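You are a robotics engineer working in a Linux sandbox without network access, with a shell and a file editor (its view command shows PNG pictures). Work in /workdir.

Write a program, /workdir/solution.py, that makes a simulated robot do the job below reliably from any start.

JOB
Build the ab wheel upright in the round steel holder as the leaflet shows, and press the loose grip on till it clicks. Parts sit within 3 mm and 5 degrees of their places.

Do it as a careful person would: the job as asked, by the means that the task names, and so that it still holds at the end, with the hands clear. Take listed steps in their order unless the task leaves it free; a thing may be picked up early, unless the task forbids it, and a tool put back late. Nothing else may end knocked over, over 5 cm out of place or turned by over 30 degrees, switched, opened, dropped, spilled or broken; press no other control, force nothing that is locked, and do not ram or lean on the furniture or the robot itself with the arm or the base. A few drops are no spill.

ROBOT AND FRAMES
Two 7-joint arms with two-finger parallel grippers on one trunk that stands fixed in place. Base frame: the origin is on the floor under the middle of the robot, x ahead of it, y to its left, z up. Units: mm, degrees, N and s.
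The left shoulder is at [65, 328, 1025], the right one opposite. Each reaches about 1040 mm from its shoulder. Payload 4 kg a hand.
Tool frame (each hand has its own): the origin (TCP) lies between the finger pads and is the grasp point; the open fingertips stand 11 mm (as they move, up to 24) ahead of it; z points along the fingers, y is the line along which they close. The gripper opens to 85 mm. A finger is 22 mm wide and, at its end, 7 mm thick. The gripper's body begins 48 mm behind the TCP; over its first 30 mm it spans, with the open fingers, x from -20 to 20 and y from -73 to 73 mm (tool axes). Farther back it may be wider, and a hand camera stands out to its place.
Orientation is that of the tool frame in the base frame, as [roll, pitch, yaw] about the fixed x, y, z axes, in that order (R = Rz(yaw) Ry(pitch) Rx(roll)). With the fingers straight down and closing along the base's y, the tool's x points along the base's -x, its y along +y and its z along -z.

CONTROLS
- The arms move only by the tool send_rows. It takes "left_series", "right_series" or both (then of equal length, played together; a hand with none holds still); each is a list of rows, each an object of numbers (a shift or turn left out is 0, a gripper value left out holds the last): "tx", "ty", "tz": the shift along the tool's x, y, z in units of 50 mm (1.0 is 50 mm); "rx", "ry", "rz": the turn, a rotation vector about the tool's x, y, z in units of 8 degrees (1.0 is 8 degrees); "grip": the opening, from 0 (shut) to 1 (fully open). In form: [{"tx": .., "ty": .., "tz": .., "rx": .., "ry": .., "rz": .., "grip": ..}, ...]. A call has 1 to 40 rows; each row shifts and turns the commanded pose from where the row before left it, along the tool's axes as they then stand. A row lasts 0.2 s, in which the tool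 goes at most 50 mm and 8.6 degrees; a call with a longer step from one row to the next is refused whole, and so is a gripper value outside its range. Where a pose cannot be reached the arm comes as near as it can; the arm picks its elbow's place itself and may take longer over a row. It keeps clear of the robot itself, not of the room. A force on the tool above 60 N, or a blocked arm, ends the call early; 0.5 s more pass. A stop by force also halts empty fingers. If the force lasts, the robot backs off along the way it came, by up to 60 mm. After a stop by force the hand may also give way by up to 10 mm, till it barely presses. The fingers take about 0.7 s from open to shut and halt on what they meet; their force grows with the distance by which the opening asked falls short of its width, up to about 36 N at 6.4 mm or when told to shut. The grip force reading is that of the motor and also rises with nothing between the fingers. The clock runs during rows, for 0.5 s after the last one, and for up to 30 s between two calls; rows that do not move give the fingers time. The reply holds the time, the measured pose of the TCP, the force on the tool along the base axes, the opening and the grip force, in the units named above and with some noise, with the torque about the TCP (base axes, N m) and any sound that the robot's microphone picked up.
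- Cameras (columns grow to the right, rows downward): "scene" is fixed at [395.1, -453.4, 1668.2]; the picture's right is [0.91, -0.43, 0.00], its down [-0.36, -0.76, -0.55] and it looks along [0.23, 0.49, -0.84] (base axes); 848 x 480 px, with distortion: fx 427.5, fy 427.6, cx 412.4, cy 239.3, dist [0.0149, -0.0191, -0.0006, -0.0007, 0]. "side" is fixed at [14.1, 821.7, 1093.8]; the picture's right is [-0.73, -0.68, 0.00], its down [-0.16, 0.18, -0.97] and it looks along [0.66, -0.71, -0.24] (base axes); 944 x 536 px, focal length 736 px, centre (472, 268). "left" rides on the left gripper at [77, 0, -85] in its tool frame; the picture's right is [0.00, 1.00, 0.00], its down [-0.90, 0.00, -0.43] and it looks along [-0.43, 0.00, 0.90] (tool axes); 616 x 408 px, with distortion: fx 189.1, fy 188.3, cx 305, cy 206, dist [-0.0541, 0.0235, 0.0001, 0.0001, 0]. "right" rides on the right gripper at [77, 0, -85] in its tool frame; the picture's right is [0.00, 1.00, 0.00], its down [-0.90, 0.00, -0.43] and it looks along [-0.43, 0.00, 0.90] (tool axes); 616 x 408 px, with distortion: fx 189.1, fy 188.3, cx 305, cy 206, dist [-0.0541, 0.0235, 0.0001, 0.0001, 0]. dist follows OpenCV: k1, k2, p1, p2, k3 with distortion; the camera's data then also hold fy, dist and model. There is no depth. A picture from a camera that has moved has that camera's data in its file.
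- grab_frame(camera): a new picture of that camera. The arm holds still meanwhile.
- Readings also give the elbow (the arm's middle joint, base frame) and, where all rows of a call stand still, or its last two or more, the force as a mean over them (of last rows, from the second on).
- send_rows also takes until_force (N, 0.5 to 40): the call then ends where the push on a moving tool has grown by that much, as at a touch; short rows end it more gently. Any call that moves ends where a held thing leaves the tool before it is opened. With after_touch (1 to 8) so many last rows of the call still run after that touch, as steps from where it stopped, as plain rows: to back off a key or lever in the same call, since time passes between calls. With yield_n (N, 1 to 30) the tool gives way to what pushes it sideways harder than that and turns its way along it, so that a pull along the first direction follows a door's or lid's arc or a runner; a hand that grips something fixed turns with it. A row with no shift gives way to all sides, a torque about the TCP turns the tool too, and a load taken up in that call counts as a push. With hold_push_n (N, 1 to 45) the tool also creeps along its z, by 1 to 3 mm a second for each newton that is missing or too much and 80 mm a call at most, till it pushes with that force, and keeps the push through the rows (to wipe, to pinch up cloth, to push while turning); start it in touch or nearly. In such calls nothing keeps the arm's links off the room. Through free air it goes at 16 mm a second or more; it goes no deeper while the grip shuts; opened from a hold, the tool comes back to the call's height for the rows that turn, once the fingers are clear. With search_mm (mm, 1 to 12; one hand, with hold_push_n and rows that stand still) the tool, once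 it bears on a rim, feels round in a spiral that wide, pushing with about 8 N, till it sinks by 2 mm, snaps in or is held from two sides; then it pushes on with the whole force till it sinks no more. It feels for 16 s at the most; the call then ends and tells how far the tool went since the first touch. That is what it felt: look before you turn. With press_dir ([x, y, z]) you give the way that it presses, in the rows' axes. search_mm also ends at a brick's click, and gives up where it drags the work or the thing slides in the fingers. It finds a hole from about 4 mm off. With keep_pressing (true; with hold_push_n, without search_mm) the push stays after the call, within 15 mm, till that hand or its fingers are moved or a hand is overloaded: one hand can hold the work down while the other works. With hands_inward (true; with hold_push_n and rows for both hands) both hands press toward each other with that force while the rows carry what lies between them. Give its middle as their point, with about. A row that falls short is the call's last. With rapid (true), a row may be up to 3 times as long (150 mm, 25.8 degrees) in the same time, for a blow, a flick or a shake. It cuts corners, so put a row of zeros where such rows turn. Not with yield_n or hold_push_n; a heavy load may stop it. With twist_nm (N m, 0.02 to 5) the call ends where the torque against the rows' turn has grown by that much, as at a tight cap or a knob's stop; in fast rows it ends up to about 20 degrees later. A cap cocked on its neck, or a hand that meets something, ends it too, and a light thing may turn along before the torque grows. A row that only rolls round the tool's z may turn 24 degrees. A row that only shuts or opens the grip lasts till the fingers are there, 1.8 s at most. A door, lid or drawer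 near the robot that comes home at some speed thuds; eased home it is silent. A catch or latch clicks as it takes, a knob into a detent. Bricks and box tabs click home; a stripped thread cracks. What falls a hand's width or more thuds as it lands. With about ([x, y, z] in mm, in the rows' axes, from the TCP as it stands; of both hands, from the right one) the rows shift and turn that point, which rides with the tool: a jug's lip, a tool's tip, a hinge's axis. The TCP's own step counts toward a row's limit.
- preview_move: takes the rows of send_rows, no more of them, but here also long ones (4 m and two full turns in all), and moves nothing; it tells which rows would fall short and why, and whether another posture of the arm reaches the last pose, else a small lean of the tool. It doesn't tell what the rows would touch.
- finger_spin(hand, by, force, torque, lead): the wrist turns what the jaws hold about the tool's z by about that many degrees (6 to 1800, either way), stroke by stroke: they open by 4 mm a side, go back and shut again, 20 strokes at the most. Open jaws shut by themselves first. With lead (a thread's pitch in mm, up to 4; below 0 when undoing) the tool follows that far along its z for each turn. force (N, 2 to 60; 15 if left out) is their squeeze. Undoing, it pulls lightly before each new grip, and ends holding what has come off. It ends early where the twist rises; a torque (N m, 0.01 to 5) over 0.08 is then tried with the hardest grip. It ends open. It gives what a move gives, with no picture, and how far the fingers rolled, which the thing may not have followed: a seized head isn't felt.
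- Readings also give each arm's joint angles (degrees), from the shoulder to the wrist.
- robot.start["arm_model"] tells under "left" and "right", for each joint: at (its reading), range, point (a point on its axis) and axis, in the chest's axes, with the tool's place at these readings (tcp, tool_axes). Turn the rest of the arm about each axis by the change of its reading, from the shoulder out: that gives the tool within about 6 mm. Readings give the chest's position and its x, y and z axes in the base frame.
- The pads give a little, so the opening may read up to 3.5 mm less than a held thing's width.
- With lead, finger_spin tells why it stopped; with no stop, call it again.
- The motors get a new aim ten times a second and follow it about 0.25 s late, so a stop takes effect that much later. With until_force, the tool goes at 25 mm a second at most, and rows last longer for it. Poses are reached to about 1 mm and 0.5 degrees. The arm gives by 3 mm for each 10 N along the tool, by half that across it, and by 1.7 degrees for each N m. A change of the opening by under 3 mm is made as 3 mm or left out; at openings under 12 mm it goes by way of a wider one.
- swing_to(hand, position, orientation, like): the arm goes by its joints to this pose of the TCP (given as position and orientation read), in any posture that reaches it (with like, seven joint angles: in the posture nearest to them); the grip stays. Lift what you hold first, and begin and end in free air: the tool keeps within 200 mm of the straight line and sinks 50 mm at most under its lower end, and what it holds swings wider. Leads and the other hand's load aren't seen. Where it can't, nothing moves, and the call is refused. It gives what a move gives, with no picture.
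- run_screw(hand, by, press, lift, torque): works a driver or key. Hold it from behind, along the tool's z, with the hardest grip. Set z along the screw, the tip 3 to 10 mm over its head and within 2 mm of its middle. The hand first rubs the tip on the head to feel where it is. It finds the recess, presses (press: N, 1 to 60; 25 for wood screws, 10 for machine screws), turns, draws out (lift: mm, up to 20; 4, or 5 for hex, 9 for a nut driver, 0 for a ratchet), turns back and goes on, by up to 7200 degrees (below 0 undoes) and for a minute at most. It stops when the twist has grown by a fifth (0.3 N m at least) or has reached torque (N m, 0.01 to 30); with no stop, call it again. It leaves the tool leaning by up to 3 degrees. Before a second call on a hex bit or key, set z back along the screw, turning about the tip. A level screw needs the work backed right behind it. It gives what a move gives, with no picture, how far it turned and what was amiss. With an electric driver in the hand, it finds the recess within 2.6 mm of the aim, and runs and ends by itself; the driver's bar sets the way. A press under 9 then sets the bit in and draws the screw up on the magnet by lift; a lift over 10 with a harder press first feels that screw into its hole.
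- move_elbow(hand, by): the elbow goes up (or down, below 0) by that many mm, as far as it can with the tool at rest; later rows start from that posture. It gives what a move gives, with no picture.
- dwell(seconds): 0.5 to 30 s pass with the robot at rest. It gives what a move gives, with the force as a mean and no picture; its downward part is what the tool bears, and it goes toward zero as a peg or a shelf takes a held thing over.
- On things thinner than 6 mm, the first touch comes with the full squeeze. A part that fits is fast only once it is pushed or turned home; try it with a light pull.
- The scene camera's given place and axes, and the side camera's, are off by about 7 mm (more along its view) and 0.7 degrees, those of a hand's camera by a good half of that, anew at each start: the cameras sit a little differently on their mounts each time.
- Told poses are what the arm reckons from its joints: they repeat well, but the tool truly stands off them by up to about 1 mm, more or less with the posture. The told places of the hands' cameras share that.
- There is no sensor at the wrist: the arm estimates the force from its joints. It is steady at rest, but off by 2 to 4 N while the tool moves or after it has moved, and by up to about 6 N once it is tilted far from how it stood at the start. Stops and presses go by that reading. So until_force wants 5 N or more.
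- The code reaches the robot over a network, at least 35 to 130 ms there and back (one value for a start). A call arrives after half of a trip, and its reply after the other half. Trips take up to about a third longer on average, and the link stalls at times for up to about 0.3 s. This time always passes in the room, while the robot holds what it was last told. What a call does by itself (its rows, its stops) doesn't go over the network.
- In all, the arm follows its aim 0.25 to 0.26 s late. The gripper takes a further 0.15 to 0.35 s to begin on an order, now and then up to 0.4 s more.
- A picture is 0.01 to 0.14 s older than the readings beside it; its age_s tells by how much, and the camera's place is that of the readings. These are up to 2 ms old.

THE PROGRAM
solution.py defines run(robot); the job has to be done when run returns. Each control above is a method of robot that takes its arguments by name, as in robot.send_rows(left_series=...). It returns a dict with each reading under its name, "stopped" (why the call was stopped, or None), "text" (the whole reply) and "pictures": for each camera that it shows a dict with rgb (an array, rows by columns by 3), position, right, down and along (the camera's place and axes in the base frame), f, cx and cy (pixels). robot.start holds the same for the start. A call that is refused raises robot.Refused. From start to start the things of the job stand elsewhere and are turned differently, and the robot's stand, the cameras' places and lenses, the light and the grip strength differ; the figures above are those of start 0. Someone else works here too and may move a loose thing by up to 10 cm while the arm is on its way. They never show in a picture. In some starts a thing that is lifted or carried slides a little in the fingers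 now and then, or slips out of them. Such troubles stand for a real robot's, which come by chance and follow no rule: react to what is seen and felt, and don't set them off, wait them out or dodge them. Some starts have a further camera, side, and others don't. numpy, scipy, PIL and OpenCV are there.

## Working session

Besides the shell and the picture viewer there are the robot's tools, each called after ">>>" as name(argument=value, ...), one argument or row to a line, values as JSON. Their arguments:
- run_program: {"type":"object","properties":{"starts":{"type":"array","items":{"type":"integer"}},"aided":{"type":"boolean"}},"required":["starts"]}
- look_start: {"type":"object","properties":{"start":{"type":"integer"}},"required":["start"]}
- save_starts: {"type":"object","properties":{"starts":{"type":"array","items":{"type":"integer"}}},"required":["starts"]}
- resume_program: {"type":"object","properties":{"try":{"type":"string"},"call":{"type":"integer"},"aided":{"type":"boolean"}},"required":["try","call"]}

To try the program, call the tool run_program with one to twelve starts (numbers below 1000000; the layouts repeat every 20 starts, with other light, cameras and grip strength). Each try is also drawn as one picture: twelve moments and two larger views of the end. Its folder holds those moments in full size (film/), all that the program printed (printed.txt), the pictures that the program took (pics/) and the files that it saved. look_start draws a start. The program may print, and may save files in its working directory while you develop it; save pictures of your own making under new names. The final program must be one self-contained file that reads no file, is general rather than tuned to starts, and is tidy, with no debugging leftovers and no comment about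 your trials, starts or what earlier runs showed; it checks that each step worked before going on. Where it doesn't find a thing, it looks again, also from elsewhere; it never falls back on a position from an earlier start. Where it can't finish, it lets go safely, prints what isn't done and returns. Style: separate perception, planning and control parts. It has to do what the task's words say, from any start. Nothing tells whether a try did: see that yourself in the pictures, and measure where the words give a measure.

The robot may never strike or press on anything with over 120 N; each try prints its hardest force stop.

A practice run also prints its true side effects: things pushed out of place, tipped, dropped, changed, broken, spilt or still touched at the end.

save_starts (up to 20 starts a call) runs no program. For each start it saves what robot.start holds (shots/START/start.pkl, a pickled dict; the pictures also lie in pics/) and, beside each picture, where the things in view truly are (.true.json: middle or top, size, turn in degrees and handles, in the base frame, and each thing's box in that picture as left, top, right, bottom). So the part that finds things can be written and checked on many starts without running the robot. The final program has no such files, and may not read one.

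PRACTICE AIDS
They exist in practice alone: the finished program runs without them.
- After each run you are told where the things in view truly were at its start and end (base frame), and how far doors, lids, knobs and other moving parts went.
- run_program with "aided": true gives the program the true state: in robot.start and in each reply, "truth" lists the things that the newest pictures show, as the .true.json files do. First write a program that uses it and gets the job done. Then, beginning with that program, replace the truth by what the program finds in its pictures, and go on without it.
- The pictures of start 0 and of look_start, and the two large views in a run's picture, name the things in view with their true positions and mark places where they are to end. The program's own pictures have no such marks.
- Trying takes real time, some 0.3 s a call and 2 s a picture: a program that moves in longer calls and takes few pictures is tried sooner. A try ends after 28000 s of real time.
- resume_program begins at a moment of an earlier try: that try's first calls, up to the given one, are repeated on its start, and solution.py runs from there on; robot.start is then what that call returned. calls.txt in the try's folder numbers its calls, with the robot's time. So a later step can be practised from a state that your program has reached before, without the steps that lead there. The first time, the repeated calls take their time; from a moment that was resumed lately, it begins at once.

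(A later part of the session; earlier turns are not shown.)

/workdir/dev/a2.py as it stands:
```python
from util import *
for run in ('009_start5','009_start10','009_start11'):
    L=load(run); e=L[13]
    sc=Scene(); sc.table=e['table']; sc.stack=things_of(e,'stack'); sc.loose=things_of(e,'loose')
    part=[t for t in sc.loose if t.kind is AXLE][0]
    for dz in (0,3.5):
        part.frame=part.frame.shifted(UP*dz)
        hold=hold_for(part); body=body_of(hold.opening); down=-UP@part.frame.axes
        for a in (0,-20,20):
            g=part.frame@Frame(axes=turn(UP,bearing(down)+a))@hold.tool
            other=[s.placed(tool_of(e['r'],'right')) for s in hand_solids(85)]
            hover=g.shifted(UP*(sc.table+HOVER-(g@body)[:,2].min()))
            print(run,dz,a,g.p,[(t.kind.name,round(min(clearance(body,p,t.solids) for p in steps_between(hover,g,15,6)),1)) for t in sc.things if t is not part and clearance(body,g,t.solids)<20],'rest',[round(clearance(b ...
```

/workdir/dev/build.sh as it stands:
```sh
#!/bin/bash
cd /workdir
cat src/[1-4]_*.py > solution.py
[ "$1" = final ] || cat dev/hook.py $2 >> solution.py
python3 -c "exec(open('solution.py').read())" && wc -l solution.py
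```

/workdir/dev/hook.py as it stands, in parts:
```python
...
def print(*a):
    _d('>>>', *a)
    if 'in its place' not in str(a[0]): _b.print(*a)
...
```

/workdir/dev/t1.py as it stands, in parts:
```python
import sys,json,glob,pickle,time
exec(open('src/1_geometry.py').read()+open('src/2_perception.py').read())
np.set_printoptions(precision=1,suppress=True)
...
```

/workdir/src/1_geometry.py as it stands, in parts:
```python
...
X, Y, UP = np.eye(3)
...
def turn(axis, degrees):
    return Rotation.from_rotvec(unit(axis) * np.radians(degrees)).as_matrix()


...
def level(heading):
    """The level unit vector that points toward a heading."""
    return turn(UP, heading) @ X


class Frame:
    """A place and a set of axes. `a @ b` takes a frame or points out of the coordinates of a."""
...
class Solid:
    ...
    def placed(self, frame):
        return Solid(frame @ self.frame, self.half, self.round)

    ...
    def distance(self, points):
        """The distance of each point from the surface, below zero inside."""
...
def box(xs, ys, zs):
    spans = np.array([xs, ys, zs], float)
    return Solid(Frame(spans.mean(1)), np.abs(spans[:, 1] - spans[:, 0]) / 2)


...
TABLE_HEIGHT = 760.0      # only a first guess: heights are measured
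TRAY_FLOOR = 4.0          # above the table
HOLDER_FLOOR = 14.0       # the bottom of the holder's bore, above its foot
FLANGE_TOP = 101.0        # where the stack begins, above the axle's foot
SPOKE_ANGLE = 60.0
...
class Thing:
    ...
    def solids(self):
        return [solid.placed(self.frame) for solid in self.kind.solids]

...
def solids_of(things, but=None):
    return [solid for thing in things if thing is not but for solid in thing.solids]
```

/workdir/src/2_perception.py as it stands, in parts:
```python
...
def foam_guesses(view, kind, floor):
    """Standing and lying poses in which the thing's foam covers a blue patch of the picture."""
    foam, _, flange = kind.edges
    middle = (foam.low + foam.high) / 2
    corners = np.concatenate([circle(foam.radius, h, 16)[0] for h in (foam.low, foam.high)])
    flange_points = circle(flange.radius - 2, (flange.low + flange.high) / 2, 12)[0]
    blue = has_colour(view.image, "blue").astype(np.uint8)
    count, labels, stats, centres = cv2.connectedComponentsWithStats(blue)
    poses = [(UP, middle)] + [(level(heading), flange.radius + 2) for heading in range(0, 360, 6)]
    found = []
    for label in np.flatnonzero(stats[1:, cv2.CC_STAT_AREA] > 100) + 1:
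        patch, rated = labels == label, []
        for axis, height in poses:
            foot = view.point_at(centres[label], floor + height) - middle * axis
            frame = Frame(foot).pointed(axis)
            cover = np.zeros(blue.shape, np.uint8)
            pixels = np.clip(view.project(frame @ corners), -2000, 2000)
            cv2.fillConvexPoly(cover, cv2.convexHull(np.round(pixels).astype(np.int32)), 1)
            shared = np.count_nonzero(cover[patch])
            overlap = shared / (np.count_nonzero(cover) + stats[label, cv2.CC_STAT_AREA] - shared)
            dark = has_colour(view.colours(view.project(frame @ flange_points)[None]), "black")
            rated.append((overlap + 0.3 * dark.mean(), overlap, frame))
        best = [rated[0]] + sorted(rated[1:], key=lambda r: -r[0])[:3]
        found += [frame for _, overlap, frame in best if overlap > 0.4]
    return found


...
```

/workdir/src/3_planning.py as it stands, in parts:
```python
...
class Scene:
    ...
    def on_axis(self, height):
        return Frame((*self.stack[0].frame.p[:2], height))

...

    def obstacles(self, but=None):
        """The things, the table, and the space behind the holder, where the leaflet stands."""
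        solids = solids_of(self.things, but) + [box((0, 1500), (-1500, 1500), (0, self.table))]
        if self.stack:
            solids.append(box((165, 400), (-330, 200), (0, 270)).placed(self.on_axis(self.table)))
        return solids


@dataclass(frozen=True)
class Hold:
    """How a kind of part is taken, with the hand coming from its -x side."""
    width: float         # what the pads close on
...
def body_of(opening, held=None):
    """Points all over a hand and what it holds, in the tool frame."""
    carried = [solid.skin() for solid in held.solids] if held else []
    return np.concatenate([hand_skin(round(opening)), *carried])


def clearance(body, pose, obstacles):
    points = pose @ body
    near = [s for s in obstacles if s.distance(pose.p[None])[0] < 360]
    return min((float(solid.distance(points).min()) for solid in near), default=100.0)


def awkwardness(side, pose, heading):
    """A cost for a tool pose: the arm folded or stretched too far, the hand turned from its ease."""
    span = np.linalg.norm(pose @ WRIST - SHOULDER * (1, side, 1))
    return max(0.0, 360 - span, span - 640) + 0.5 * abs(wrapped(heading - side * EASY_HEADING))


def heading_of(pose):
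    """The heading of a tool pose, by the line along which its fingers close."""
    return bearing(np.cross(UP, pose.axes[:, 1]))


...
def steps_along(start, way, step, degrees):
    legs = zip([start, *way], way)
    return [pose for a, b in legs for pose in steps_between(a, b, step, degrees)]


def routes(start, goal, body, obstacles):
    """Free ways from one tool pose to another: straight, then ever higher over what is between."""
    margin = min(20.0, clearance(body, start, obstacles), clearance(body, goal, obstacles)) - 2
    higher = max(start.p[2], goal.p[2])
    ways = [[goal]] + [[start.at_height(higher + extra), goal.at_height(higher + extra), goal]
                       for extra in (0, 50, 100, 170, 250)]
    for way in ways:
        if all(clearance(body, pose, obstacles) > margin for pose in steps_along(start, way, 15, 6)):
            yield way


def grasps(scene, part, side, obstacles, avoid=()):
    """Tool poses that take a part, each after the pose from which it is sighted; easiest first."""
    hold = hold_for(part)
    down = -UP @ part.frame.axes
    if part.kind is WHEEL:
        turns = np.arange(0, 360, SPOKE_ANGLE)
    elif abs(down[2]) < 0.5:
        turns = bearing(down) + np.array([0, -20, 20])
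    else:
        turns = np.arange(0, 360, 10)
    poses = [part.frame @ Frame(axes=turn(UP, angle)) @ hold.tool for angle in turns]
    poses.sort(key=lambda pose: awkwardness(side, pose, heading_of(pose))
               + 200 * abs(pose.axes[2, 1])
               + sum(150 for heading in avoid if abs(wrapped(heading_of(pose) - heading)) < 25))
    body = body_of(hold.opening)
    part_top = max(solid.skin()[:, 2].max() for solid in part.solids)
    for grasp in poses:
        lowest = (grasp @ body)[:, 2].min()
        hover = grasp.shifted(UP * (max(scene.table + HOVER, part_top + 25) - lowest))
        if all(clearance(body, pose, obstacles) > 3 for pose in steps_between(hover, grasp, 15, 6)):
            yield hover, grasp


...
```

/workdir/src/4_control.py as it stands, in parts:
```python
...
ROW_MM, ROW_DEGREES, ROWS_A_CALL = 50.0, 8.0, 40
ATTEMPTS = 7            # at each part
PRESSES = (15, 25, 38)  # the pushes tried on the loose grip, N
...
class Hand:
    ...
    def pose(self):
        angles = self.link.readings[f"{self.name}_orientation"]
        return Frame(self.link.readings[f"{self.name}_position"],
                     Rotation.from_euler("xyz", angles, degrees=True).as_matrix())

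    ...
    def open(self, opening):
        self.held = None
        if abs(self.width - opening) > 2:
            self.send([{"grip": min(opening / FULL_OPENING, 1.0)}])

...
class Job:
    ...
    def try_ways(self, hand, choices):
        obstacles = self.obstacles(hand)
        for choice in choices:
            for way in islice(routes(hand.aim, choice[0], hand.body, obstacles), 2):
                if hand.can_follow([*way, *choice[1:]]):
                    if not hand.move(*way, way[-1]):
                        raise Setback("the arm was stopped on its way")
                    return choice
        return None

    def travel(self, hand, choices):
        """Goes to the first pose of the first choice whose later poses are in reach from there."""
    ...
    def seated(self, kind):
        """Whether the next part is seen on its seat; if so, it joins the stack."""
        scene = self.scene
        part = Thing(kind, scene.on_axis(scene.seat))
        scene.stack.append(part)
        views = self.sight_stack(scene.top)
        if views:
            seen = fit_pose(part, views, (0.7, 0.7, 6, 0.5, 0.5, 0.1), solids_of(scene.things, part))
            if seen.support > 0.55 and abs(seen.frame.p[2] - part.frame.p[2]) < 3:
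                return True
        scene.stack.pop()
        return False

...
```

View /workdir/v/scene4.png

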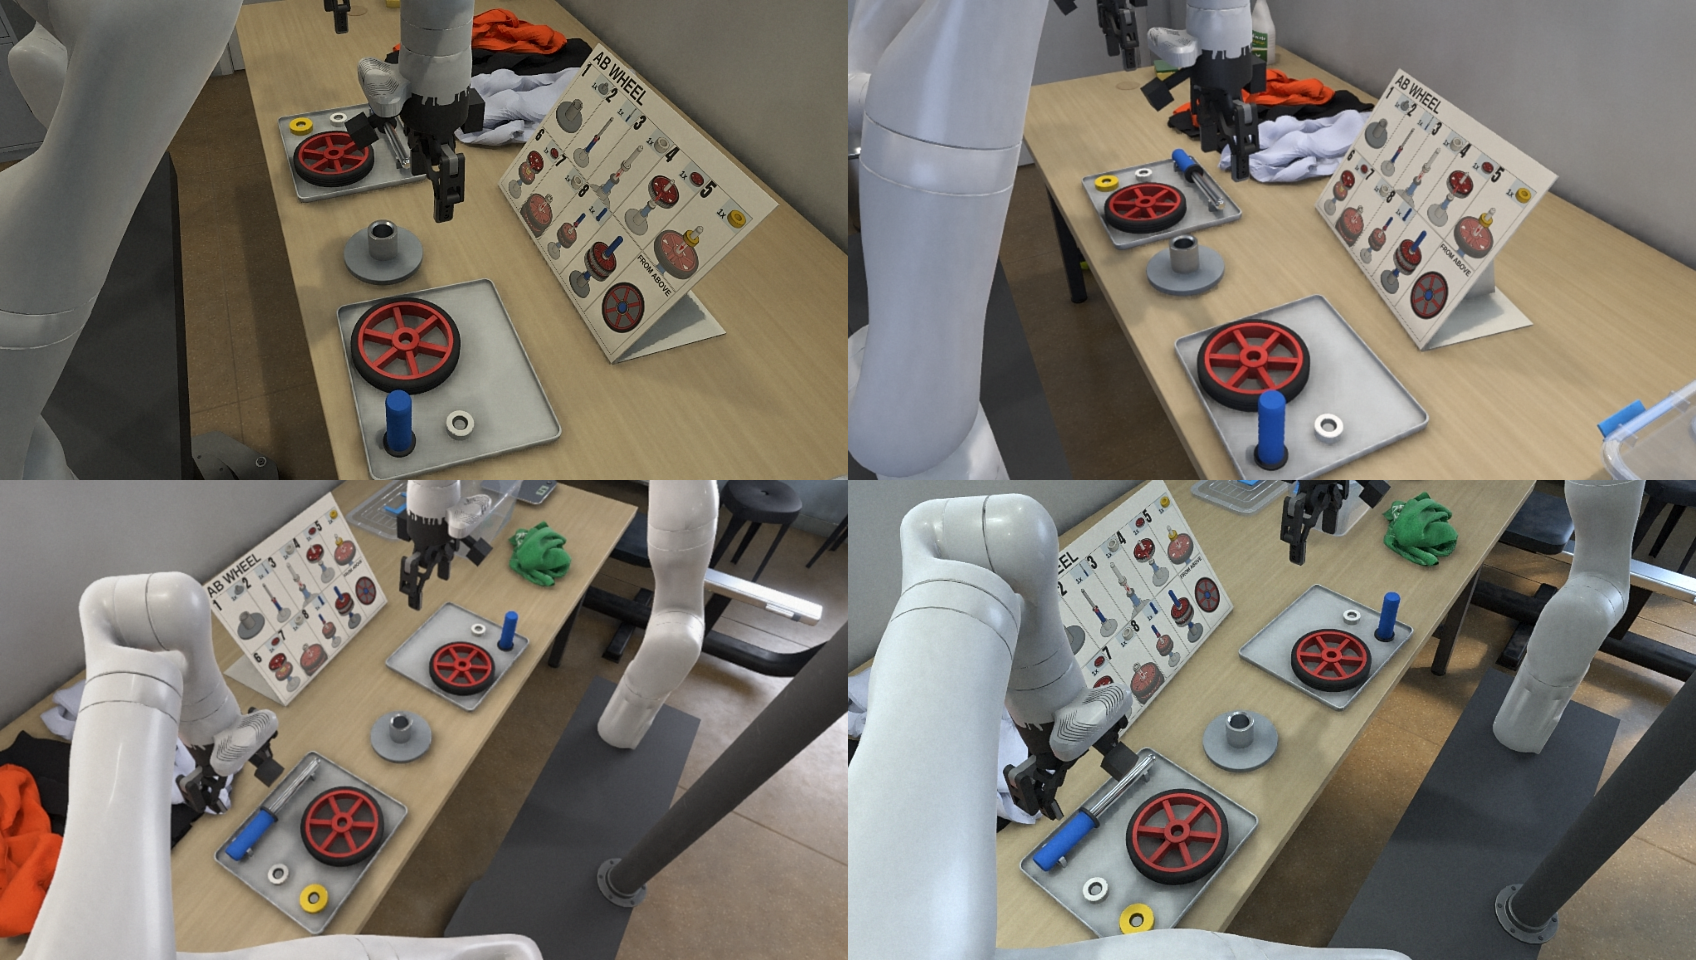

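```bash
cd /workdir; python3 - <<'EOF'
p='src/1_geometry.py'; s=open(p).read()
s=s.replace('''TRAY_FLOOR = 4.0          # above the table
''','''TRAY_FLOOR = 4.0          # above the table
CRADLE_HEIGHT = 25.0      # of a lying axle's middle line, above the tray's floor
''')
open(p,'w').write(s)
p='src/2_perception.py'; s=open(p).read()
s=s.replace("[(level(heading), flange.radius + 2) for heading in range(0, 360, 6)]","[(level(heading), CRADLE_HEIGHT) for heading in range(0, 360, 6)]")
open(p,'w').write(s)
p='src/3_planning.py'; s=open(p).read()
s=s.replace('''            solids.append(box((165, 400), (-330, 200), (0, 270)).placed(self.on_axis(self.table)))
''','''            leaflet = box((0, 200), (-330, 190), (0, 300)).placed(Frame((130, 0, 0), turn(Y, 27)))
            solids.append(leaflet.placed(self.on_axis(self.table)))
''')
s=s.replace('''def clearance(body, pose, obstacles):
    points = pose @ body
    near = [s for s in obstacles if s.distance(pose.p[None])[0] < 360]
    return min((float(solid.distance(points).min()) for solid in near), default=100.0)
''','''def clearances(body, pose, obstacles):
    """How far a body is from each obstacle."""
    points = pose @ body
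    return np.array([solid.distance(points).min() if solid.distance(pose.p[None])[0] < 360 else 100
                     for solid in obstacles])


def clearance(body, pose, obstacles):
    return clearances(body, pose, obstacles).min(initial=100)
''')
s=s.replace('''    margin = min(20.0, clearance(body, start, obstacles), clearance(body, goal, obstacles)) - 2
''','''    at_ends = np.minimum(clearances(body, start, obstacles), clearances(body, goal, obstacles))
    margins = np.minimum(at_ends, 20) - 2
''')
s=s.replace('''        if all(clearance(body, pose, obstacles) > margin for pose in steps_along(start, way, 15, 6)):
''','''        poses = steps_along(start, way, 15, 6)
        if all((clearances(body, pose, obstacles) > margins).all() for pose in poses):
''')
open(p,'w').write(s)
p='src/4_control.py'; s=open(p).read()
s=s.replace("abs(seen.frame.p[2] - part.frame.p[2]) < 3:","abs(seen.frame.p[2] - part.frame.p[2]) < 7:")
s=s.replace("ATTEMPTS = 7 ","ATTEMPTS = 3 ")
open(p,'w').write(s)
EOF
python3 dev/a2.py | cut -c1-150 | grep " 3.5 0 "; dev/build.sh
```

```text
009_start5 3.5 0 [566.48 267.81 800.32] [('wheel', np.float64(19.8))] rest [np.float64(16.1), np.float64(0.8)] other 100 100
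009_start10 3.5 0 [558.38 232.86 800.66] [('wheel', np.float64(19.1))] rest [np.float64(16.3), np.float64(12.7)] other 100 100
009_start11 3.5 0 [501.52 230.01 800.25] [('wheel', np.float64(18.5))] rest [np.float64(16.3), np.float64(59.8)] other 100 100
1482 solution.py
```

```bash
cd /workdir; python3 - <<'EOF'
p='src/3_planning.py'; s=open(p).read()
old=s[s.index("    def obstacles(self, but=None):"):s.index("@dataclass(frozen=True)\nclass Hold:")]
new='''    def obstacles(self, but=None):
        return solids_of(self.things, but) + [box((0, 1500), (-1500, 1500), (0, self.table))]

    @property
    def backdrop(self):
        """The space behind the holder, where the leaflet leans on its stand: best kept out of."""
        slab = box((0, 200), (-330, 190), (0, 300)).placed(Frame((130, 0, 0), turn(Y, 27)))
        return [slab.placed(self.on_axis(self.table))] if self.stack else []


'''
s=s.replace(old,new)
s=s.replace('''    poses = [part.frame @ Frame(axes=turn(UP, angle)) @ hold.tool for angle in turns]
    poses.sort(key=lambda pose: awkwardness(side, pose, heading_of(pose))
               + 200 * abs(pose.axes[2, 1])
''','''    poses = [part.frame @ Frame(axes=turn(UP, angle)) @ hold.tool for angle in turns]
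    body = body_of(hold.opening)
    poses.sort(key=lambda pose: awkwardness(side, pose, heading_of(pose))
               + 200 * abs(pose.axes[2, 1]) - 2 * min(clearance(body, pose, scene.backdrop), 0)
''')
s=s.replace('''< 25))
    body = body_of(hold.opening)
''','''< 25))
''')
open(p,'w').write(s)
p='src/4_control.py'; s=open(p).read()
s=s.replace('''        obstacles = self.obstacles(hand)
        for choice in choices:''','''        obstacles = self.obstacles(hand) + self.scene.backdrop
        for choice in choices:''')
s=s.replace('''        obstacles = self.obstacles(hand)
        self.travel(hand, ([p]''','''        obstacles = self.obstacles(hand) + self.scene.backdrop
        self.travel(hand, ([p]''')
open(p,'w').write(s)
EOF
dev/build.sh
```

```text
1483 solution.py
```

>>> run_program(
  starts=[1,2,3,4,5,6,7,8,9,10,11,12],
  aided=true,
)

```text
start 1: the program ran to its end; ended at 339 s after 254 calls; force stops 0; side effects: none; picture: runs/010_start1/film.png
truly, at the start (base frame, mm): steel axle holder middle [585.0, 54.0, 791.0], turned -55.0 degrees; ab wheel axle middle [702.0, 334.0, 789.0], turned 0.0 degrees; collar middle [615.0, 431.0, 771.0], turned -90.0 degrees; spoked wheel middle [577.0, 295.0, 777.0], turned -90.0 degrees; spacer middle [535.0, 429.0, 771.0], turned -90.0 degrees; spoked wheel middle [577.0, -170.0, 777.0], turned -90.0 degrees; collar middle [615.0, -307.0, 771.0], turned -90.0 degrees; loose foam grip middle [535.0, -307.0, 814.0], turned -90.0 degrees; left ab wheel parts tray middle [615.0, 335.0, 774.0], turned -90.0 degrees; right ab wheel parts tray middle [615.0, -215.0, 772.0], turned -90.0 degrees
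truly, at the end (base frame, mm): steel axle holder middle [585.0, 54.0, 791.0], turned -55.0 degrees; ab wheel axle middle [585.0, 55.0, 895.0], turned -62.0 degrees; collar middle [585.0, 55.0, 882.0], turned -97.0 degrees; spoked wheel middle [586.0, 54.0, 902.0], turned -64.0 degrees; spacer middle [586.0, 55.0, 922.0], turned -96.0 degrees; spoked wheel middle [585.0, 55.0, 942.0], turned -124.0 degrees; collar middle [585.0, 54.0, 962.0], turned -111.0 degrees; loose foam grip middle [585.0, 55.0, 1020.0], turned -82.0 degrees; left ab wheel parts tray middle [615.0, 335.0, 774.0], turned -90.0 degrees; right ab wheel parts tray middle [615.0, -215.0, 772.0], turned -90.0 degrees
truly, parts that move: table box left latch turns from 0 (shut) to 150 (open) degrees: 148 at the start, 148 to 148 on the way, 148 at the end
The ab wheel is built.

start 2: the program ran to its end; ended at 368 s after 222 calls; force stops 0; side effects: none; picture: runs/010_start2/film.png
truly, at the start (base frame, mm): steel axle holder middle [657.0, -13.0, 791.0], turned 111.0 degrees; ab wheel axle middle [702.0, 234.0, 789.0], turned 0.0 degrees; collar middle [615.0, 331.0, 771.0], turned -90.0 degrees; spoked wheel middle [577.0, 195.0, 777.0], turned -90.0 degrees; spacer middle [535.0, 329.0, 771.0], turned -90.0 degrees; spoked wheel middle [583.0, -274.0, 777.0], turned -99.0 degrees; collar middle [599.0, -415.0, 771.0], turned -99.0 degrees; loose foam grip middle [520.0, -402.0, 814.0], turned -99.0 degrees; right ab wheel parts tray middle [613.0, -324.0, 772.0], turned -99.0 degrees; left ab wheel parts tray middle [615.0, 235.0, 774.0], turned -90.0 degrees
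truly, at the end (base frame, mm): steel axle holder middle [657.0, -13.0, 791.0], turned 111.0 degrees; ab wheel axle middle [657.0, -13.0, 895.0], turned -64.0 degrees; collar middle [657.0, -13.0, 882.0], turned -95.0 degrees; spoked wheel middle [577.0, 195.0, 777.0], turned -90.0 degrees; spacer middle [535.0, 329.0, 771.0], turned -90.0 degrees; spoked wheel middle [583.0, -274.0, 777.0], turned -99.0 degrees; collar middle [657.0, -14.0, 896.0], turned -105.0 degrees; loose foam grip middle [520.0, -402.0, 814.0], turned -99.0 degrees
truly, parts that move: table box left latch turns from 0 (shut) to 150 (open) degrees: 148 at the start, 148 to 148 on the way, 148 at the end
collar: it is not to be seen
Not finished, as the collar could not be put on. Still to be put on: collar, wheel, spacer, wheel, collar, loose grip.

start 3: the program ran to its end; ended at 347 s after 265 calls; force stops 0; side effects: none; picture: runs/010_start3/film.png
truly, at the start (base frame, mm): steel axle holder middle [466.0, -90.0, 791.0], turned -136.0 degrees; ab wheel axle middle [551.0, 180.0, 789.0], turned -2.0 degrees; collar middle [468.0, 280.0, 771.0], turned -92.0 degrees; spoked wheel middle [425.0, 145.0, 777.0], turned -92.0 degrees; spacer middle [388.0, 281.0, 771.0], turned -92.0 degrees; spoked wheel middle [429.0, -320.0, 777.0], turned -93.0 degrees; collar middle [461.0, -458.0, 771.0], turned -93.0 degrees; loose foam grip middle [381.0, -455.0, 814.0], turned -93.0 degrees; left ab wheel parts tray middle [465.0, 184.0, 774.0], turned -92.0 degrees; right ab wheel parts tray middle [465.0, -366.0, 772.0], turned -93.0 degrees; ab wheel leaflet middle [791.0, -166.0, 893.0], turned -99.0 degrees
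truly, at the end (base frame, mm): steel axle holder middle [466.0, -90.0, 791.0], turned -136.0 degrees; ab wheel axle middle [466.0, -90.0, 895.0], turned -78.0 degrees; collar middle [466.0, -91.0, 882.0], turned -85.0 degrees; spoked wheel middle [467.0, -90.0, 902.0], turned -65.0 degrees; spacer middle [466.0, -90.0, 922.0], turned -64.0 degrees; spoked wheel middle [467.0, -91.0, 942.0], turned -124.0 degrees; collar middle [466.0, -91.0, 962.0], turned -104.0 degrees; loose foam grip middle [466.0, -90.0, 1020.0], turned -97.0 degrees; left ab wheel parts tray middle [465.0, 184.0, 774.0], turned -92.0 degrees; right ab wheel parts tray middle [465.0, -366.0, 772.0], turned -92.0 degrees
truly, parts that move: table box left latch turns from 0 (shut) to 150 (open) degrees: 148 at the start, 148 to 148 on the way, 148 at the end
The ab wheel is built.

start 4: the program ran to its end; ended at 347 s after 252 calls; force stops 0; side effects: none; picture: runs/010_start4/film.png
truly, at the start (base frame, mm): steel axle holder middle [502.0, 25.0, 791.0], turned 180.0 degrees; ab wheel axle middle [602.0, 334.0, 789.0], turned 0.0 degrees; collar middle [515.0, 431.0, 771.0], turned -90.0 degrees; spoked wheel middle [477.0, 295.0, 777.0], turned -90.0 degrees; spacer middle [435.0, 429.0, 771.0], turned -90.0 degrees; spoked wheel middle [483.0, -167.0, 777.0], turned -93.0 degrees; collar middle [514.0, -306.0, 771.0], turned -93.0 degrees; loose foam grip middle [434.0, -302.0, 814.0], turned -93.0 degrees; left ab wheel parts tray middle [515.0, 335.0, 774.0], turned -90.0 degrees; right ab wheel parts tray middle [518.0, -214.0, 772.0], turned -93.0 degrees; ab wheel leaflet middle [852.0, -68.0, 893.0], turned -91.0 degrees
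truly, at the end (base frame, mm): steel axle holder middle [502.0, 25.0, 791.0], turned 180.0 degrees; ab wheel axle middle [502.0, 25.0, 895.0], turned -73.0 degrees; collar middle [503.0, 25.0, 882.0], turned -100.0 degrees; spoked wheel middle [502.0, 26.0, 902.0], turned -65.0 degrees; spacer middle [502.0, 26.0, 922.0], turned -86.0 degrees; spoked wheel middle [503.0, 25.0, 942.0], turned -124.0 degrees; collar middle [502.0, 25.0, 962.0], turned -111.0 degrees; loose foam grip middle [502.0, 25.0, 1020.0], turned -108.0 degrees; left ab wheel parts tray middle [516.0, 332.0, 774.0], turned -91.0 degrees; right ab wheel parts tray middle [519.0, -214.0, 772.0], turned -93.0 degrees
truly, parts that move: table box left latch turns from 0 (shut) to 150 (open) degrees: 148 at the start, 148 to 148 on the way, 148 at the end
The ab wheel is built.

start 5: the program ran to its end; ended at 362 s after 277 calls; force stops 0; side effects: none; picture: runs/010_start5/film.png
truly, at the start (base frame, mm): steel axle holder middle [433.0, 30.0, 791.0], turned 110.0 degrees; ab wheel axle middle [564.0, 271.0, 789.0], turned -2.0 degrees; collar middle [482.0, 371.0, 771.0], turned -92.0 degrees; spoked wheel middle [438.0, 237.0, 777.0], turned -92.0 degrees; spacer middle [402.0, 373.0, 771.0], turned -92.0 degrees; spoked wheel middle [428.0, -225.0, 777.0], turned -93.0 degrees; collar middle [459.0, -364.0, 771.0], turned -93.0 degrees; loose foam grip middle [379.0, -360.0, 814.0], turned -93.0 degrees; left ab wheel parts tray middle [478.0, 275.0, 774.0], turned -92.0 degrees; right ab wheel parts tray middle [464.0, -272.0, 772.0], turned -93.0 degrees; ab wheel leaflet middle [792.0, -121.0, 893.0], turned -101.0 degrees
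truly, at the end (base frame, mm): steel axle holder middle [433.0, 30.0, 791.0], turned 110.0 degrees; ab wheel axle middle [433.0, 30.0, 895.0], turned -88.0 degrees; collar middle [433.0, 30.0, 882.0], turned -108.0 degrees; spoked wheel middle [434.0, 30.0, 902.0], turned -70.0 degrees; spacer middle [433.0, 30.0, 922.0], turned -108.0 degrees; spoked wheel middle [433.0, 29.0, 942.0], turned -130.0 degrees; collar middle [433.0, 29.0, 962.0], turned -99.0 degrees; loose foam grip middle [433.0, 30.0, 1020.0], turned -108.0 degrees; left ab wheel parts tray middle [478.0, 275.0, 774.0], turned -92.0 degrees; right ab wheel parts tray middle [464.0, -272.0, 772.0], turned -93.0 degrees
truly, parts that move: table box left latch turns from 0 (shut) to 150 (open) degrees: 148 at the start, 148 to 148 on the way, 148 at the end
The ab wheel is built.

start 6: the program ran to its end; ended at 334 s after 267 calls; force stops 0; side effects: none; picture: runs/010_start6/film.png
truly, at the start (base frame, mm): steel axle holder middle [453.0, -40.0, 791.0], turned -94.0 degrees; ab wheel axle middle [555.0, 232.0, 789.0], turned -1.0 degrees; collar middle [470.0, 330.0, 771.0], turned -91.0 degrees; spoked wheel middle [430.0, 194.0, 777.0], turned -91.0 degrees; spacer middle [390.0, 329.0, 771.0], turned -91.0 degrees; spoked wheel middle [435.0, -277.0, 777.0], turned -94.0 degrees; collar middle [464.0, -416.0, 771.0], turned -94.0 degrees; loose foam grip middle [384.0, -411.0, 814.0], turned -94.0 degrees; left ab wheel parts tray middle [469.0, 234.0, 774.0], turned -91.0 degrees; right ab wheel parts tray middle [470.0, -324.0, 772.0], turned -94.0 degrees
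truly, at the end (base frame, mm): steel axle holder middle [453.0, -40.0, 791.0], turned -94.0 degrees; ab wheel axle middle [453.0, -40.0, 895.0], turned -84.0 degrees; collar middle [453.0, -40.0, 882.0], turned -100.0 degrees; spoked wheel middle [452.0, -40.0, 902.0], turned -65.0 degrees; spacer middle [452.0, -40.0, 922.0], turned -82.0 degrees; spoked wheel middle [453.0, -40.0, 942.0], turned -125.0 degrees; collar middle [452.0, -40.0, 962.0], turned -100.0 degrees; loose foam grip middle [453.0, -40.0, 1020.0], turned -101.0 degrees; left ab wheel parts tray middle [469.0, 234.0, 774.0], turned -91.0 degrees; right ab wheel parts tray middle [470.0, -324.0, 772.0], turned -94.0 degrees
truly, parts that move: table box left latch turns from 0 (shut) to 150 (open) degrees: 148 at the start, 148 to 148 on the way, 148 at the end
The ab wheel is built.

start 7: the program ran to its end; ended at 341 s after 266 calls; force stops 0; side effects: none; picture: runs/010_start7/film.png
truly, at the start (base frame, mm): steel axle holder middle [463.0, -19.0, 791.0], turned 71.0 degrees; ab wheel axle middle [561.0, 224.0, 789.0], turned -3.0 degrees; collar middle [479.0, 325.0, 771.0], turned -93.0 degrees; spoked wheel middle [434.0, 191.0, 777.0], turned -93.0 degrees; spacer middle [399.0, 327.0, 771.0], turned -93.0 degrees; spoked wheel middle [424.0, -275.0, 777.0], turned -94.0 degrees; collar middle [452.0, -414.0, 771.0], turned -94.0 degrees; loose foam grip middle [372.0, -408.0, 814.0], turned -94.0 degrees; left ab wheel parts tray middle [474.0, 229.0, 774.0], turned -93.0 degrees; right ab wheel parts tray middle [459.0, -322.0, 772.0], turned -94.0 degrees; ab wheel leaflet middle [759.0, -93.0, 893.0], turned -85.0 degrees
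truly, at the end (base frame, mm): steel axle holder middle [463.0, -19.0, 791.0], turned 71.0 degrees; ab wheel axle middle [464.0, -19.0, 895.0], turned -82.0 degrees; collar middle [463.0, -20.0, 882.0], turned -110.0 degrees; spoked wheel middle [464.0, -19.0, 902.0], turned -65.0 degrees; spacer middle [464.0, -19.0, 922.0], turned -88.0 degrees; spoked wheel middle [463.0, -19.0, 942.0], turned -125.0 degrees; collar middle [463.0, -20.0, 962.0], turned -93.0 degrees; loose foam grip middle [464.0, -20.0, 1020.0], turned -100.0 degrees; left ab wheel parts tray middle [474.0, 229.0, 774.0], turned -93.0 degrees; right ab wheel parts tray middle [459.0, -322.0, 772.0], turned -94.0 degrees; ab wheel leaflet middle [759.0, -93.0, 893.0], turned -85.0 degrees
truly, parts that move: table box left latch turns from 0 (shut) to 150 (open) degrees: 148 at the start, 148 to 148 on the way, 148 at the end
The ab wheel is built.

start 8: the program ran to its end; ended at 331 s after 267 calls; force stops 0; side effects: none; picture: runs/010_start8/film.png
truly, at the start (base frame, mm): steel axle holder middle [652.0, -63.0, 791.0], turned -123.0 degrees; ab wheel axle middle [701.0, 235.0, 789.0], turned 0.0 degrees; collar middle [615.0, 331.0, 771.0], turned -90.0 degrees; spoked wheel middle [577.0, 195.0, 777.0], turned -90.0 degrees; spacer middle [535.0, 329.0, 771.0], turned -90.0 degrees; spoked wheel middle [571.0, -275.0, 777.0], turned -89.0 degrees; collar middle [611.0, -412.0, 771.0], turned -89.0 degrees; loose foam grip middle [531.0, -413.0, 814.0], turned -89.0 degrees; right ab wheel parts tray middle [610.0, -320.0, 772.0], turned -89.0 degrees; left ab wheel parts tray middle [615.0, 235.0, 774.0], turned -90.0 degrees
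truly, at the end (base frame, mm): steel axle holder middle [652.0, -63.0, 791.0], turned -123.0 degrees; ab wheel axle middle [652.0, -63.0, 895.0], turned -59.0 degrees; collar middle [652.0, -63.0, 882.0], turned -82.0 degrees; spoked wheel middle [652.0, -63.0, 902.0], turned -65.0 degrees; spacer middle [652.0, -63.0, 922.0], turned -97.0 degrees; spoked wheel middle [652.0, -63.0, 942.0], turned -124.0 degrees; collar middle [651.0, -63.0, 962.0], turned -106.0 degrees; loose foam grip middle [652.0, -63.0, 1020.0], turned -84.0 degrees; left ab wheel parts tray middle [615.0, 235.0, 774.0], turned -90.0 degrees; right ab wheel parts tray middle [610.0, -320.0, 772.0], turned -89.0 degrees; ab wheel leaflet middle [927.0, -165.0, 893.0], turned -74.0 degrees
truly, parts that move: table box left latch turns from 0 (shut) to 150 (open) degrees: 148 at the start, 148 to 148 on the way, 148 at the end
The ab wheel is built.

start 9: the program ran to its end; ended at 351 s after 272 calls; force stops 0; side effects: none; picture: runs/010_start9/film.png
truly, at the start (base frame, mm): steel axle holder middle [599.0, 58.0, 791.0], turned 98.0 degrees; ab wheel axle middle [652.0, 334.0, 789.0], turned 0.0 degrees; collar middle [565.0, 431.0, 771.0], turned -90.0 degrees; spoked wheel middle [527.0, 295.0, 777.0], turned -90.0 degrees; spacer middle [485.0, 429.0, 771.0], turned -90.0 degrees; spoked wheel middle [527.0, -170.0, 777.0], turned -90.0 degrees; collar middle [565.0, -307.0, 771.0], turned -90.0 degrees; loose foam grip middle [485.0, -307.0, 814.0], turned -90.0 degrees; left ab wheel parts tray middle [565.0, 335.0, 774.0], turned -90.0 degrees; right ab wheel parts tray middle [565.0, -215.0, 772.0], turned -90.0 degrees
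truly, at the end (base frame, mm): steel axle holder middle [669.0, 16.0, 791.0], turned 102.0 degrees; ab wheel axle middle [669.0, 17.0, 895.0], turned -62.0 degrees; collar middle [670.0, 16.0, 882.0], turned -85.0 degrees; spoked wheel middle [669.0, 16.0, 902.0], turned -65.0 degrees; spacer middle [669.0, 16.0, 922.0], turned -86.0 degrees; spoked wheel middle [669.0, 17.0, 942.0], turned -125.0 degrees; collar middle [669.0, 17.0, 962.0], turned -109.0 degrees; loose foam grip middle [669.0, 17.0, 1020.0], turned -92.0 degrees; left ab wheel parts tray middle [565.0, 335.0, 774.0], turned -90.0 degrees; ab wheel leaflet middle [882.0, -59.0, 893.0], turned -85.0 degrees; right ab wheel parts tray middle [565.0, -215.0, 772.0], turned -90.0 degrees
truly, parts that move: table box left latch turns from 0 (shut) to 150 (open) degrees: 148 at the start, 148 to 148 on the way, 148 at the end
The ab wheel is built.

start 10: the program ran to its end; ended at 336 s after 263 calls; force stops 0; side effects: none; picture: runs/010_start10/film.png
truly, at the start (base frame, mm): steel axle holder middle [424.0, -35.0, 791.0], turned -179.0 degrees; ab wheel axle middle [557.0, 236.0, 789.0], turned 1.0 degrees; collar middle [468.0, 331.0, 771.0], turned -89.0 degrees; spoked wheel middle [433.0, 194.0, 777.0], turned -89.0 degrees; spacer middle [388.0, 327.0, 771.0], turned -89.0 degrees; spoked wheel middle [457.0, -268.0, 777.0], turned 99.0 degrees; collar middle [489.0, -404.0, 771.0], turned -78.0 degrees; loose foam grip middle [411.0, -421.0, 814.0], turned -78.0 degrees; left ab wheel parts tray middle [470.0, 235.0, 774.0], turned -89.0 degrees; right ab wheel parts tray middle [470.0, -314.0, 772.0], turned -78.0 degrees
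truly, at the end (base frame, mm): steel axle holder middle [424.0, -35.0, 791.0], turned -179.0 degrees; ab wheel axle middle [424.0, -36.0, 895.0], turned -87.0 degrees; collar middle [424.0, -36.0, 882.0], turned -104.0 degrees; spoked wheel middle [424.0, -36.0, 902.0], turned -65.0 degrees; spacer middle [425.0, -35.0, 922.0], turned -94.0 degrees; spoked wheel middle [424.0, -36.0, 942.0], turned 56.0 degrees; collar middle [425.0, -36.0, 962.0], turned -84.0 degrees; loose foam grip middle [424.0, -36.0, 1020.0], turned -73.0 degrees; left ab wheel parts tray middle [470.0, 235.0, 774.0], turned -89.0 degrees; right ab wheel parts tray middle [470.0, -314.0, 772.0], turned -78.0 degrees
truly, parts that move: table box left latch turns from 0 (shut) to 150 (open) degrees: 148 at the start, 148 to 148 on the way, 148 at the end
The ab wheel is built.

start 11: the program ran to its end; ended at 352 s after 258 calls; force stops 0; side effects: none; picture: runs/010_start11/film.png
truly, at the start (base frame, mm): steel axle holder middle [447.0, -34.0, 791.0], turned -58.0 degrees; ab wheel axle middle [502.0, 234.0, 789.0], turned 0.0 degrees; collar middle [415.0, 331.0, 771.0], turned -90.0 degrees; spoked wheel middle [377.0, 195.0, 777.0], turned -90.0 degrees; spacer middle [335.0, 329.0, 771.0], turned -90.0 degrees; spoked wheel middle [377.0, -266.0, 777.0], turned -92.0 degrees; collar middle [411.0, -404.0, 771.0], turned -92.0 degrees; loose foam grip middle [331.0, -402.0, 814.0], turned -92.0 degrees; left ab wheel parts tray middle [415.0, 235.0, 774.0], turned -90.0 degrees; right ab wheel parts tray middle [414.0, -312.0, 772.0], turned -92.0 degrees; ab wheel leaflet middle [732.0, -142.0, 893.0], turned -110.0 degrees
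truly, at the end (base frame, mm): steel axle holder middle [447.0, -34.0, 791.0], turned -58.0 degrees; ab wheel axle middle [447.0, -35.0, 895.0], turned -79.0 degrees; collar middle [447.0, -35.0, 882.0], turned -101.0 degrees; spoked wheel middle [448.0, -35.0, 902.0], turned -5.0 degrees; spacer middle [447.0, -34.0, 922.0], turned -76.0 degrees; spoked wheel middle [447.0, -35.0, 942.0], turned -125.0 degrees; collar middle [447.0, -34.0, 962.0], turned -99.0 degrees; loose foam grip middle [447.0, -35.0, 1020.0], turned -96.0 degrees; left ab wheel parts tray middle [415.0, 235.0, 774.0], turned -90.0 degrees; right ab wheel parts tray middle [414.0, -312.0, 772.0], turned -92.0 degrees; ab wheel leaflet middle [732.0, -142.0, 893.0], turned -110.0 degrees
truly, parts that move: table box left latch turns from 0 (shut) to 150 (open) degrees: 148 at the start, 148 to 148 on the way, 148 at the end
The ab wheel is built.

start 12: the program ran to its end; ended at 350 s after 228 calls; force stops 0; side effects: none; picture: runs/010_start12/film.png
truly, at the start (base frame, mm): steel axle holder middle [611.0, -90.0, 791.0], turned -66.0 degrees; ab wheel axle middle [706.0, 173.0, 789.0], turned -6.0 degrees; collar middle [630.0, 278.0, 771.0], turned -96.0 degrees; spoked wheel middle [578.0, 147.0, 777.0], turned -96.0 degrees; spacer middle [550.0, 284.0, 771.0], turned -96.0 degrees; spoked wheel middle [574.0, -316.0, 777.0], turned -93.0 degrees; collar middle [604.0, -455.0, 771.0], turned -93.0 degrees; loose foam grip middle [525.0, -451.0, 814.0], turned -93.0 degrees; right ab wheel parts tray middle [610.0, -363.0, 772.0], turned -93.0 degrees; left ab wheel parts tray middle [620.0, 182.0, 774.0], turned -96.0 degrees
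truly, at the end (base frame, mm): steel axle holder middle [611.0, -90.0, 791.0], turned -66.0 degrees; ab wheel axle middle [611.0, -91.0, 895.0], turned -62.0 degrees; collar middle [610.0, -91.0, 882.0], turned -92.0 degrees; spoked wheel middle [578.0, 147.0, 777.0], turned -96.0 degrees; spacer middle [550.0, 284.0, 771.0], turned -96.0 degrees; spoked wheel middle [574.0, -316.0, 777.0], turned -93.0 degrees; collar middle [611.0, -90.0, 896.0], turned -110.0 degrees; loose foam grip middle [525.0, -451.0, 814.0], turned -93.0 degrees
truly, parts that move: table box left latch turns from 0 (shut) to 150 (open) degrees: 148 at the start, 148 to 148 on the way, 148 at the end
collar: it is not to be seen
Not finished, as the collar could not be put on. Still to be put on: collar, wheel, spacer, wheel, collar, loose grip.
```

```bash
cd /workdir; F='^        \(holder\|wheel\|axle\|loose\|spacer\|collar\)'; for s in 2 12; do grep -h "fit (0.7" runs/010_start$s/debug.txt | cut -c1-150; done; echo; grep -h "fit (0.7.*collar" runs/010_start*/debug.txt | awk '{for(i=1;i<=NF;i++) if($i ~ /^sup=/) printf "%s ", $i; print $(NF-1),$NF}' | tr '\n' ';'; echo; grep -v "$F" runs/010_start9/debug.txt | cut -c1-170 | head -32
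```

```text
        fit (0.7, 0.7, 6) axle [656.8 -13.8 895. ] tilt=0.2 sup=0.83 err=[-0.2 -0.8  0. ] tilt=0 shift [ 0.3 -0.5 -0.6] 
        fit (0.7, 0.7, 6) collar [656.7 -14.7 871.3] tilt=0.2 sup=0.64 err=[ -0.3  -1.7 -10.7] tilt=0 shift [  0.4  -1.3 -10.8] 
        fit (0.7, 0.7, 6) collar [656.6 -13.7 892.6] tilt=0.0 sup=0.84 err=[-0.4  0.3 -3.4] tilt=0 shift [ 0.5 -1.2 10.5] 
        fit (0.7, 0.7, 6) collar [656.2 -13.8 892.7] tilt=0.0 sup=0.92 err=[-0.8  0.2 -3.3] tilt=0 shift [ 0.6 -1.1 10.6] 
        fit (0.7, 0.7, 6) axle [611.  -90.3 894.9] tilt=0.3 sup=0.88 err=[-0.   0.7 -0.1] tilt=0 shift [ 0.9 -0.4 -0.2] 
        fit (0.7, 0.7, 6) collar [610.  -89.7 869.5] tilt=0.1 sup=0.67 err=[  0.    1.3 -12.5] tilt=0 shift [  0.2  -0.4 -12.2] 
        fit (0.7, 0.7, 6) collar [609.5 -92.  880.7] tilt=0.2 sup=0.47 err=[-0.5 -1.  -1.3] tilt=0 shift [-0.4 -1.8 -1. ] 
        fit (0.7, 0.7, 6) collar [610.6 -91.1 893.2] tilt=0.0 sup=0.87 err=[-0.4 -1.1 -2.8] tilt=0 shift [ 0.4 -0.5 11.6] 

sup=0.79 0.6 -2.6];sup=0.87 -0.7 -0.8];sup=0.76 -2. ];sup=0.83 -0.3 -1.4];sup=0.82 -0.3 -2.9];sup=0.88 -1. ];sup=0.67 -0.4 -12.2];sup=0.47 -1. ];sup=0.87 -0.5 11.6];sup=0.64 -1.3 -10.8];sup=0.84 -1.2 10.5];sup=0.92 -1.1 10.6];sup=0.74 0.1 -4.2];sup=0.79 -0.4 -1.6];sup=0.83 0.6 -2.4];sup=0.84 -0.4 -0.9];sup=0.85 0.2 -2.5];sup=0.88 -0.1 -0.8];sup=0.66 0.4 -2.8];sup=0.70 -2.6 -4.3];sup=0.72 0.4 -3.3];sup=0.84 -0.9 -1.2];sup=0.83 0.1 -1.4];sup=0.90 -0.1 -1.1];sup=0.77 0.4 -2.5];sup=0.87 -0.1 -0.9];
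  [19 #2] survey l 2 views
  [58 #12] survey l 2 views
  [58 #12] prepare l table=759.6 [-4.9  1.3 -1.5] [0.0, 0.4, 0.22] b=0.31 [-1.7  0.9 -0.5] [-0.29, -0.36, 0.18] b=0.33
        fit (10, 10, 1.5) holder [597.3  57.  790.1] tilt=0.1 sup=0.01 err=[-71.7  41.   -0.9] tilt=0 shift [-1.4 -0.4 -0.3] 
        fit (10, 10, 1.5) holder [660.1  22.  790.4] tilt=0.1 sup=1.00 err=[-8.9  6.  -0.6] tilt=0 shift [ 7.9 -4.1 -0. ] 
  [69 #14] sight_stack l 2 holder [652.1  26.2 790.4] tilt=0.1 sup=1.00 err=[-16.9  10.2  -0.6] tilt=0 dis=[ 7.9 -4.1 -0. ]
  [74 #15] resight l moved=1.1 axle [651.8 335.4 788.1] tilt=90.1 sup=0.98 err=[-0.2  1.4 -0.9] tilt=90
        fit (4, 4, 1) axle [651.8 334.3 789.8] tilt=90.2 sup=0.88 err=[-0.2  0.3  0.8] tilt=90 shift [-0.  -1.1  1.7] 
  [81 #16] take l tcp=[651.9 331.  799.5] hd=-90 w=18.6 F=[1.2, -0.9, 0.5] foot=[651.6 456.9 788.3]
        fit (10, 10, 1.5) holder [661.9  20.5 790.2] tilt=0.1 sup=0.96 err=[-7.1  4.5 -0.8] tilt=0 shift [ 9.8 -5.6 -0.2] 
        held axle [646.6  34.8 948.4] tilt=0.6 sup=0.93 err=[-4.4  7.8 -1.6] tilt=0 shift [-5.2  8.9 -0.7] turn=0.7
  [87 #18] sight_load l foot-axis=[-16.1  13.2   5.5]
        fit (10, 10, 1.5) holder [661.4  20.7 790.5] tilt=0.1 sup=0.99 err=[-7.6  4.7 -0.5] tilt=0 shift [-0.4  0.1  0.1] 
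        held axle [661.6  19.4 949.7] tilt=0.6 sup=0.94 err=[-5.4  7.4 -1.3] tilt=1 shift [-0.5 -0.5  0.3] turn=0.5
  [90 #20] sight_load l foot-axis=[-1.  -2.4  6.8]
  [91 #20] bring_over_axis l tcp=[662.2  22.1 953.3] hd=-65 w=18.6 F=[-1.0, -0.7, -0.6] foot=[661.4  20.5 827. ]
  [93 #20] thread l tcp=[662.7  23.  933.3] hd=-65 w=18.6 F=[-0.5, 1.0, -0.5] foot=[661.9  21.4 807. ]
  [96 #20] lower l tcp=[662.9  23.9 899. ] hd=-65 w=18.6 F=[0.7, 0.4, 6.2] foot=[662.6  22.2 772.7]
        fit (10, 10, 1.5) holder [669.1  15.6 790.7] tilt=0.1 sup=0.99 err=[ 0.1 -0.4 -0.3] tilt=0 shift [ 7.2 -4.9  0.3] 
        fit (10, 10, 1.5) holder [669.1  16.4 790.2] tilt=0.1 sup=0.99 err=[ 0.1  0.4 -0.8] tilt=0 shift [ 0.1  0.8 -0.2] 
  [105 #22] sight_stack l 2 holder [669.1  15.6 790.4] tilt=0.1 sup=1.00 err=[ 0.1 -0.4 -0.6] tilt=0 dis=[ 0.1  0.8 -0. ]
        fit (0.7, 0.7, 6) axle [669.4  15.7 895. ] tilt=0.1 sup=0.88 err=[ 0.4 -1.3 -0. ] tilt=0 shift [ 0.3  0.1 -0.1] 
  [105 #22] seated l True
>>> axle: in its place
  [110 #23] resight l moved=1.0 collar [564.5 431.1 771.1] tilt=0.1 sup=1.00 err=[-0.5  0.1  0.1] tilt=0
        fit (4, 4, 1) collar [564.9 431.3 770.9] tilt=0.1 sup=0.99 err=[-0.1  0.3 -0.1] tilt=0 shift [ 0.3  0.2 -0.2] 
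  [120 #24] take l tcp=[561.2 440.9 790.3] hd=-70 w=36.1 F=[-0.9, 1.4, 0.4] foot=[564.5 431.1 764.1]
        fit (10, 10, 1.5) holder [669.3  16.  790.3] tilt=0.1 sup=0.98 err=[ 0.3 -0.  -0.7] tilt=0 shift [ 0.2  0.3 -0.1] 
        held collar [ 668.7   15.  1029.9] tilt=1.3 sup=0.90 err=[-0.3 -0.  -1.1] tilt=0 shift [ 0.3 -0.2 -0.8] turn=1.3
  [127 #26] sight_load l foot-axis=[-0.3 -0.6  6.3]
  [130 #26] bring_over_axis l tcp=[ 664.5   25.2 1049.4] hd=-65 w=36.1 F=[-0.3, 1.6, 1.4] foot=[ 668.9   15.1 1022.5]
  [135 #26] thread l tcp=[ 664.4   25.1 1029.8] hd=-65 w=36.1 F=[0.1, 0.0, 1.0] foot=[ 668.8   15.  1002.9]
```

```bash
cd /workdir; cat > dev/sum.py <<'EOF'
import sys,re,glob,numpy as np
run=sys.argv[1]
def vec(s): return np.array([float(x) for x in s.split()])
H={}
for f in sorted(glob.glob(f'/workdir/runs/{run}_start*/debug.txt'),key=lambda f:int(re.search(r'start(\d+)',f).group(1))):
    s=re.search(r'start(\d+)',f).group(1); out=[]
    for l in open(f):
        m=re.match(r'\s+held (.+?) \[.*sup=([\d.]+)(?: err=\[(.*?)\] tilt=(\d+))? shift \[(.*?)\] turn=([\d.]+)',l)
        if m:
            sh=vec(m.group(5)); er=vec(m.group(3)) if m.group(3) else np.zeros(3)
            H.setdefault(m.group(1),[]).append([float(m.group(2)),*er,np.linalg.norm(sh),float(m.group(6))])
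            if np.linalg.norm(sh)>4 or float(m.group(6))>4 or float(m.group(2))<0.6 or np.linalg.norm(er[:2])>2.5: out.append(l.strip()[:170])
        elif re.search(r'preview:|REFUSED|>>> (?!.*in its place)(?!The ab)',l) or ('heard=' in l and 'heard=None' not in l and 'snap' not in l): out.append(l.strip()[:170])
        else:
            m=re.search(r'moved=([\d.]+)',l)
            if m and float(m.group(1))>5: out.append(l.strip()[:170])
    print('start',s); 
    for o in out[:int(sys.argv[2]) if len(sys.argv)>2 else 8]: print('    ',o)
np.set_printoptions(precision=1,suppress=True,linewidth=200)
for k,v in H.items():
    v=np.array(v); print(k,len(v),'sup min/mean',v[:,0].min(),v[:,0].mean().round(2),'err mean',v[:,1:4].mean(0),'sd',v[:,1:4].std(0),'shift,turn mean',v[:,4:].mean(0),'max',v[:,4:].max(0))
EOF
python3 dev/sum.py 010
```

```text
start 1
     held loose grip [ 587.1   53.2 1069.6] tilt=1.2 sup=0.85 err=[ 1.1 -0.8  0.6] tilt=0 shift [ 0.8 -1.1 -4.1] turn=1.2
start 2
     >>> collar: it is not to be seen
     >>> Not finished, as the collar could not be put on. Still to be put on: collar, wheel, spacer, wheel, collar, loose grip.
start 3
start 4
start 5
start 6
start 7
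start 8
start 9
     held axle [646.6  34.8 948.4] tilt=0.6 sup=0.93 err=[-4.4  7.8 -1.6] tilt=0 shift [-5.2  8.9 -0.7] turn=0.7
     held axle [661.6  19.4 949.7] tilt=0.6 sup=0.94 err=[-5.4  7.4 -1.3] tilt=1 shift [-0.5 -0.5  0.3] turn=0.5
start 10
start 11
start 12
     >>> collar: it is not to be seen
     >>> Not finished, as the collar could not be put on. Still to be put on: collar, wheel, spacer, wheel, collar, loose grip.
axle 13 sup min/mean 0.92 0.96 err mean [-0.7  2.  -0.6] sd [1.8 2.4 0.5] shift,turn mean [2.6 0.4] max [10.3  0.9]
collar 24 sup min/mean 0.6 0.83 err mean [ 0.3 -0.2 -0.8] sd [0.6 0.5 0.4] shift,turn mean [1.5 0.7] max [2.6 1.6]
wheel 21 sup min/mean 0.98 1.0 err mean [ 0.2 -0.2 -0.6] sd [0.6 0.8 0.3] shift,turn mean [0.9 0.4] max [2.1 3.2]
spacer 10 sup min/mean 0.84 0.9 err mean [-0.1  0.4  0. ] sd [0.5 0.4 0.4] shift,turn mean [1.  1.2] max [2.2 2.7]
loose grip 10 sup min/mean 0.8 0.84 err mean [ 0.5 -1.5  0.4] sd [0.7 0.5 0.2] shift,turn mean [1.8 0.6] max [4.3 1.4]
```

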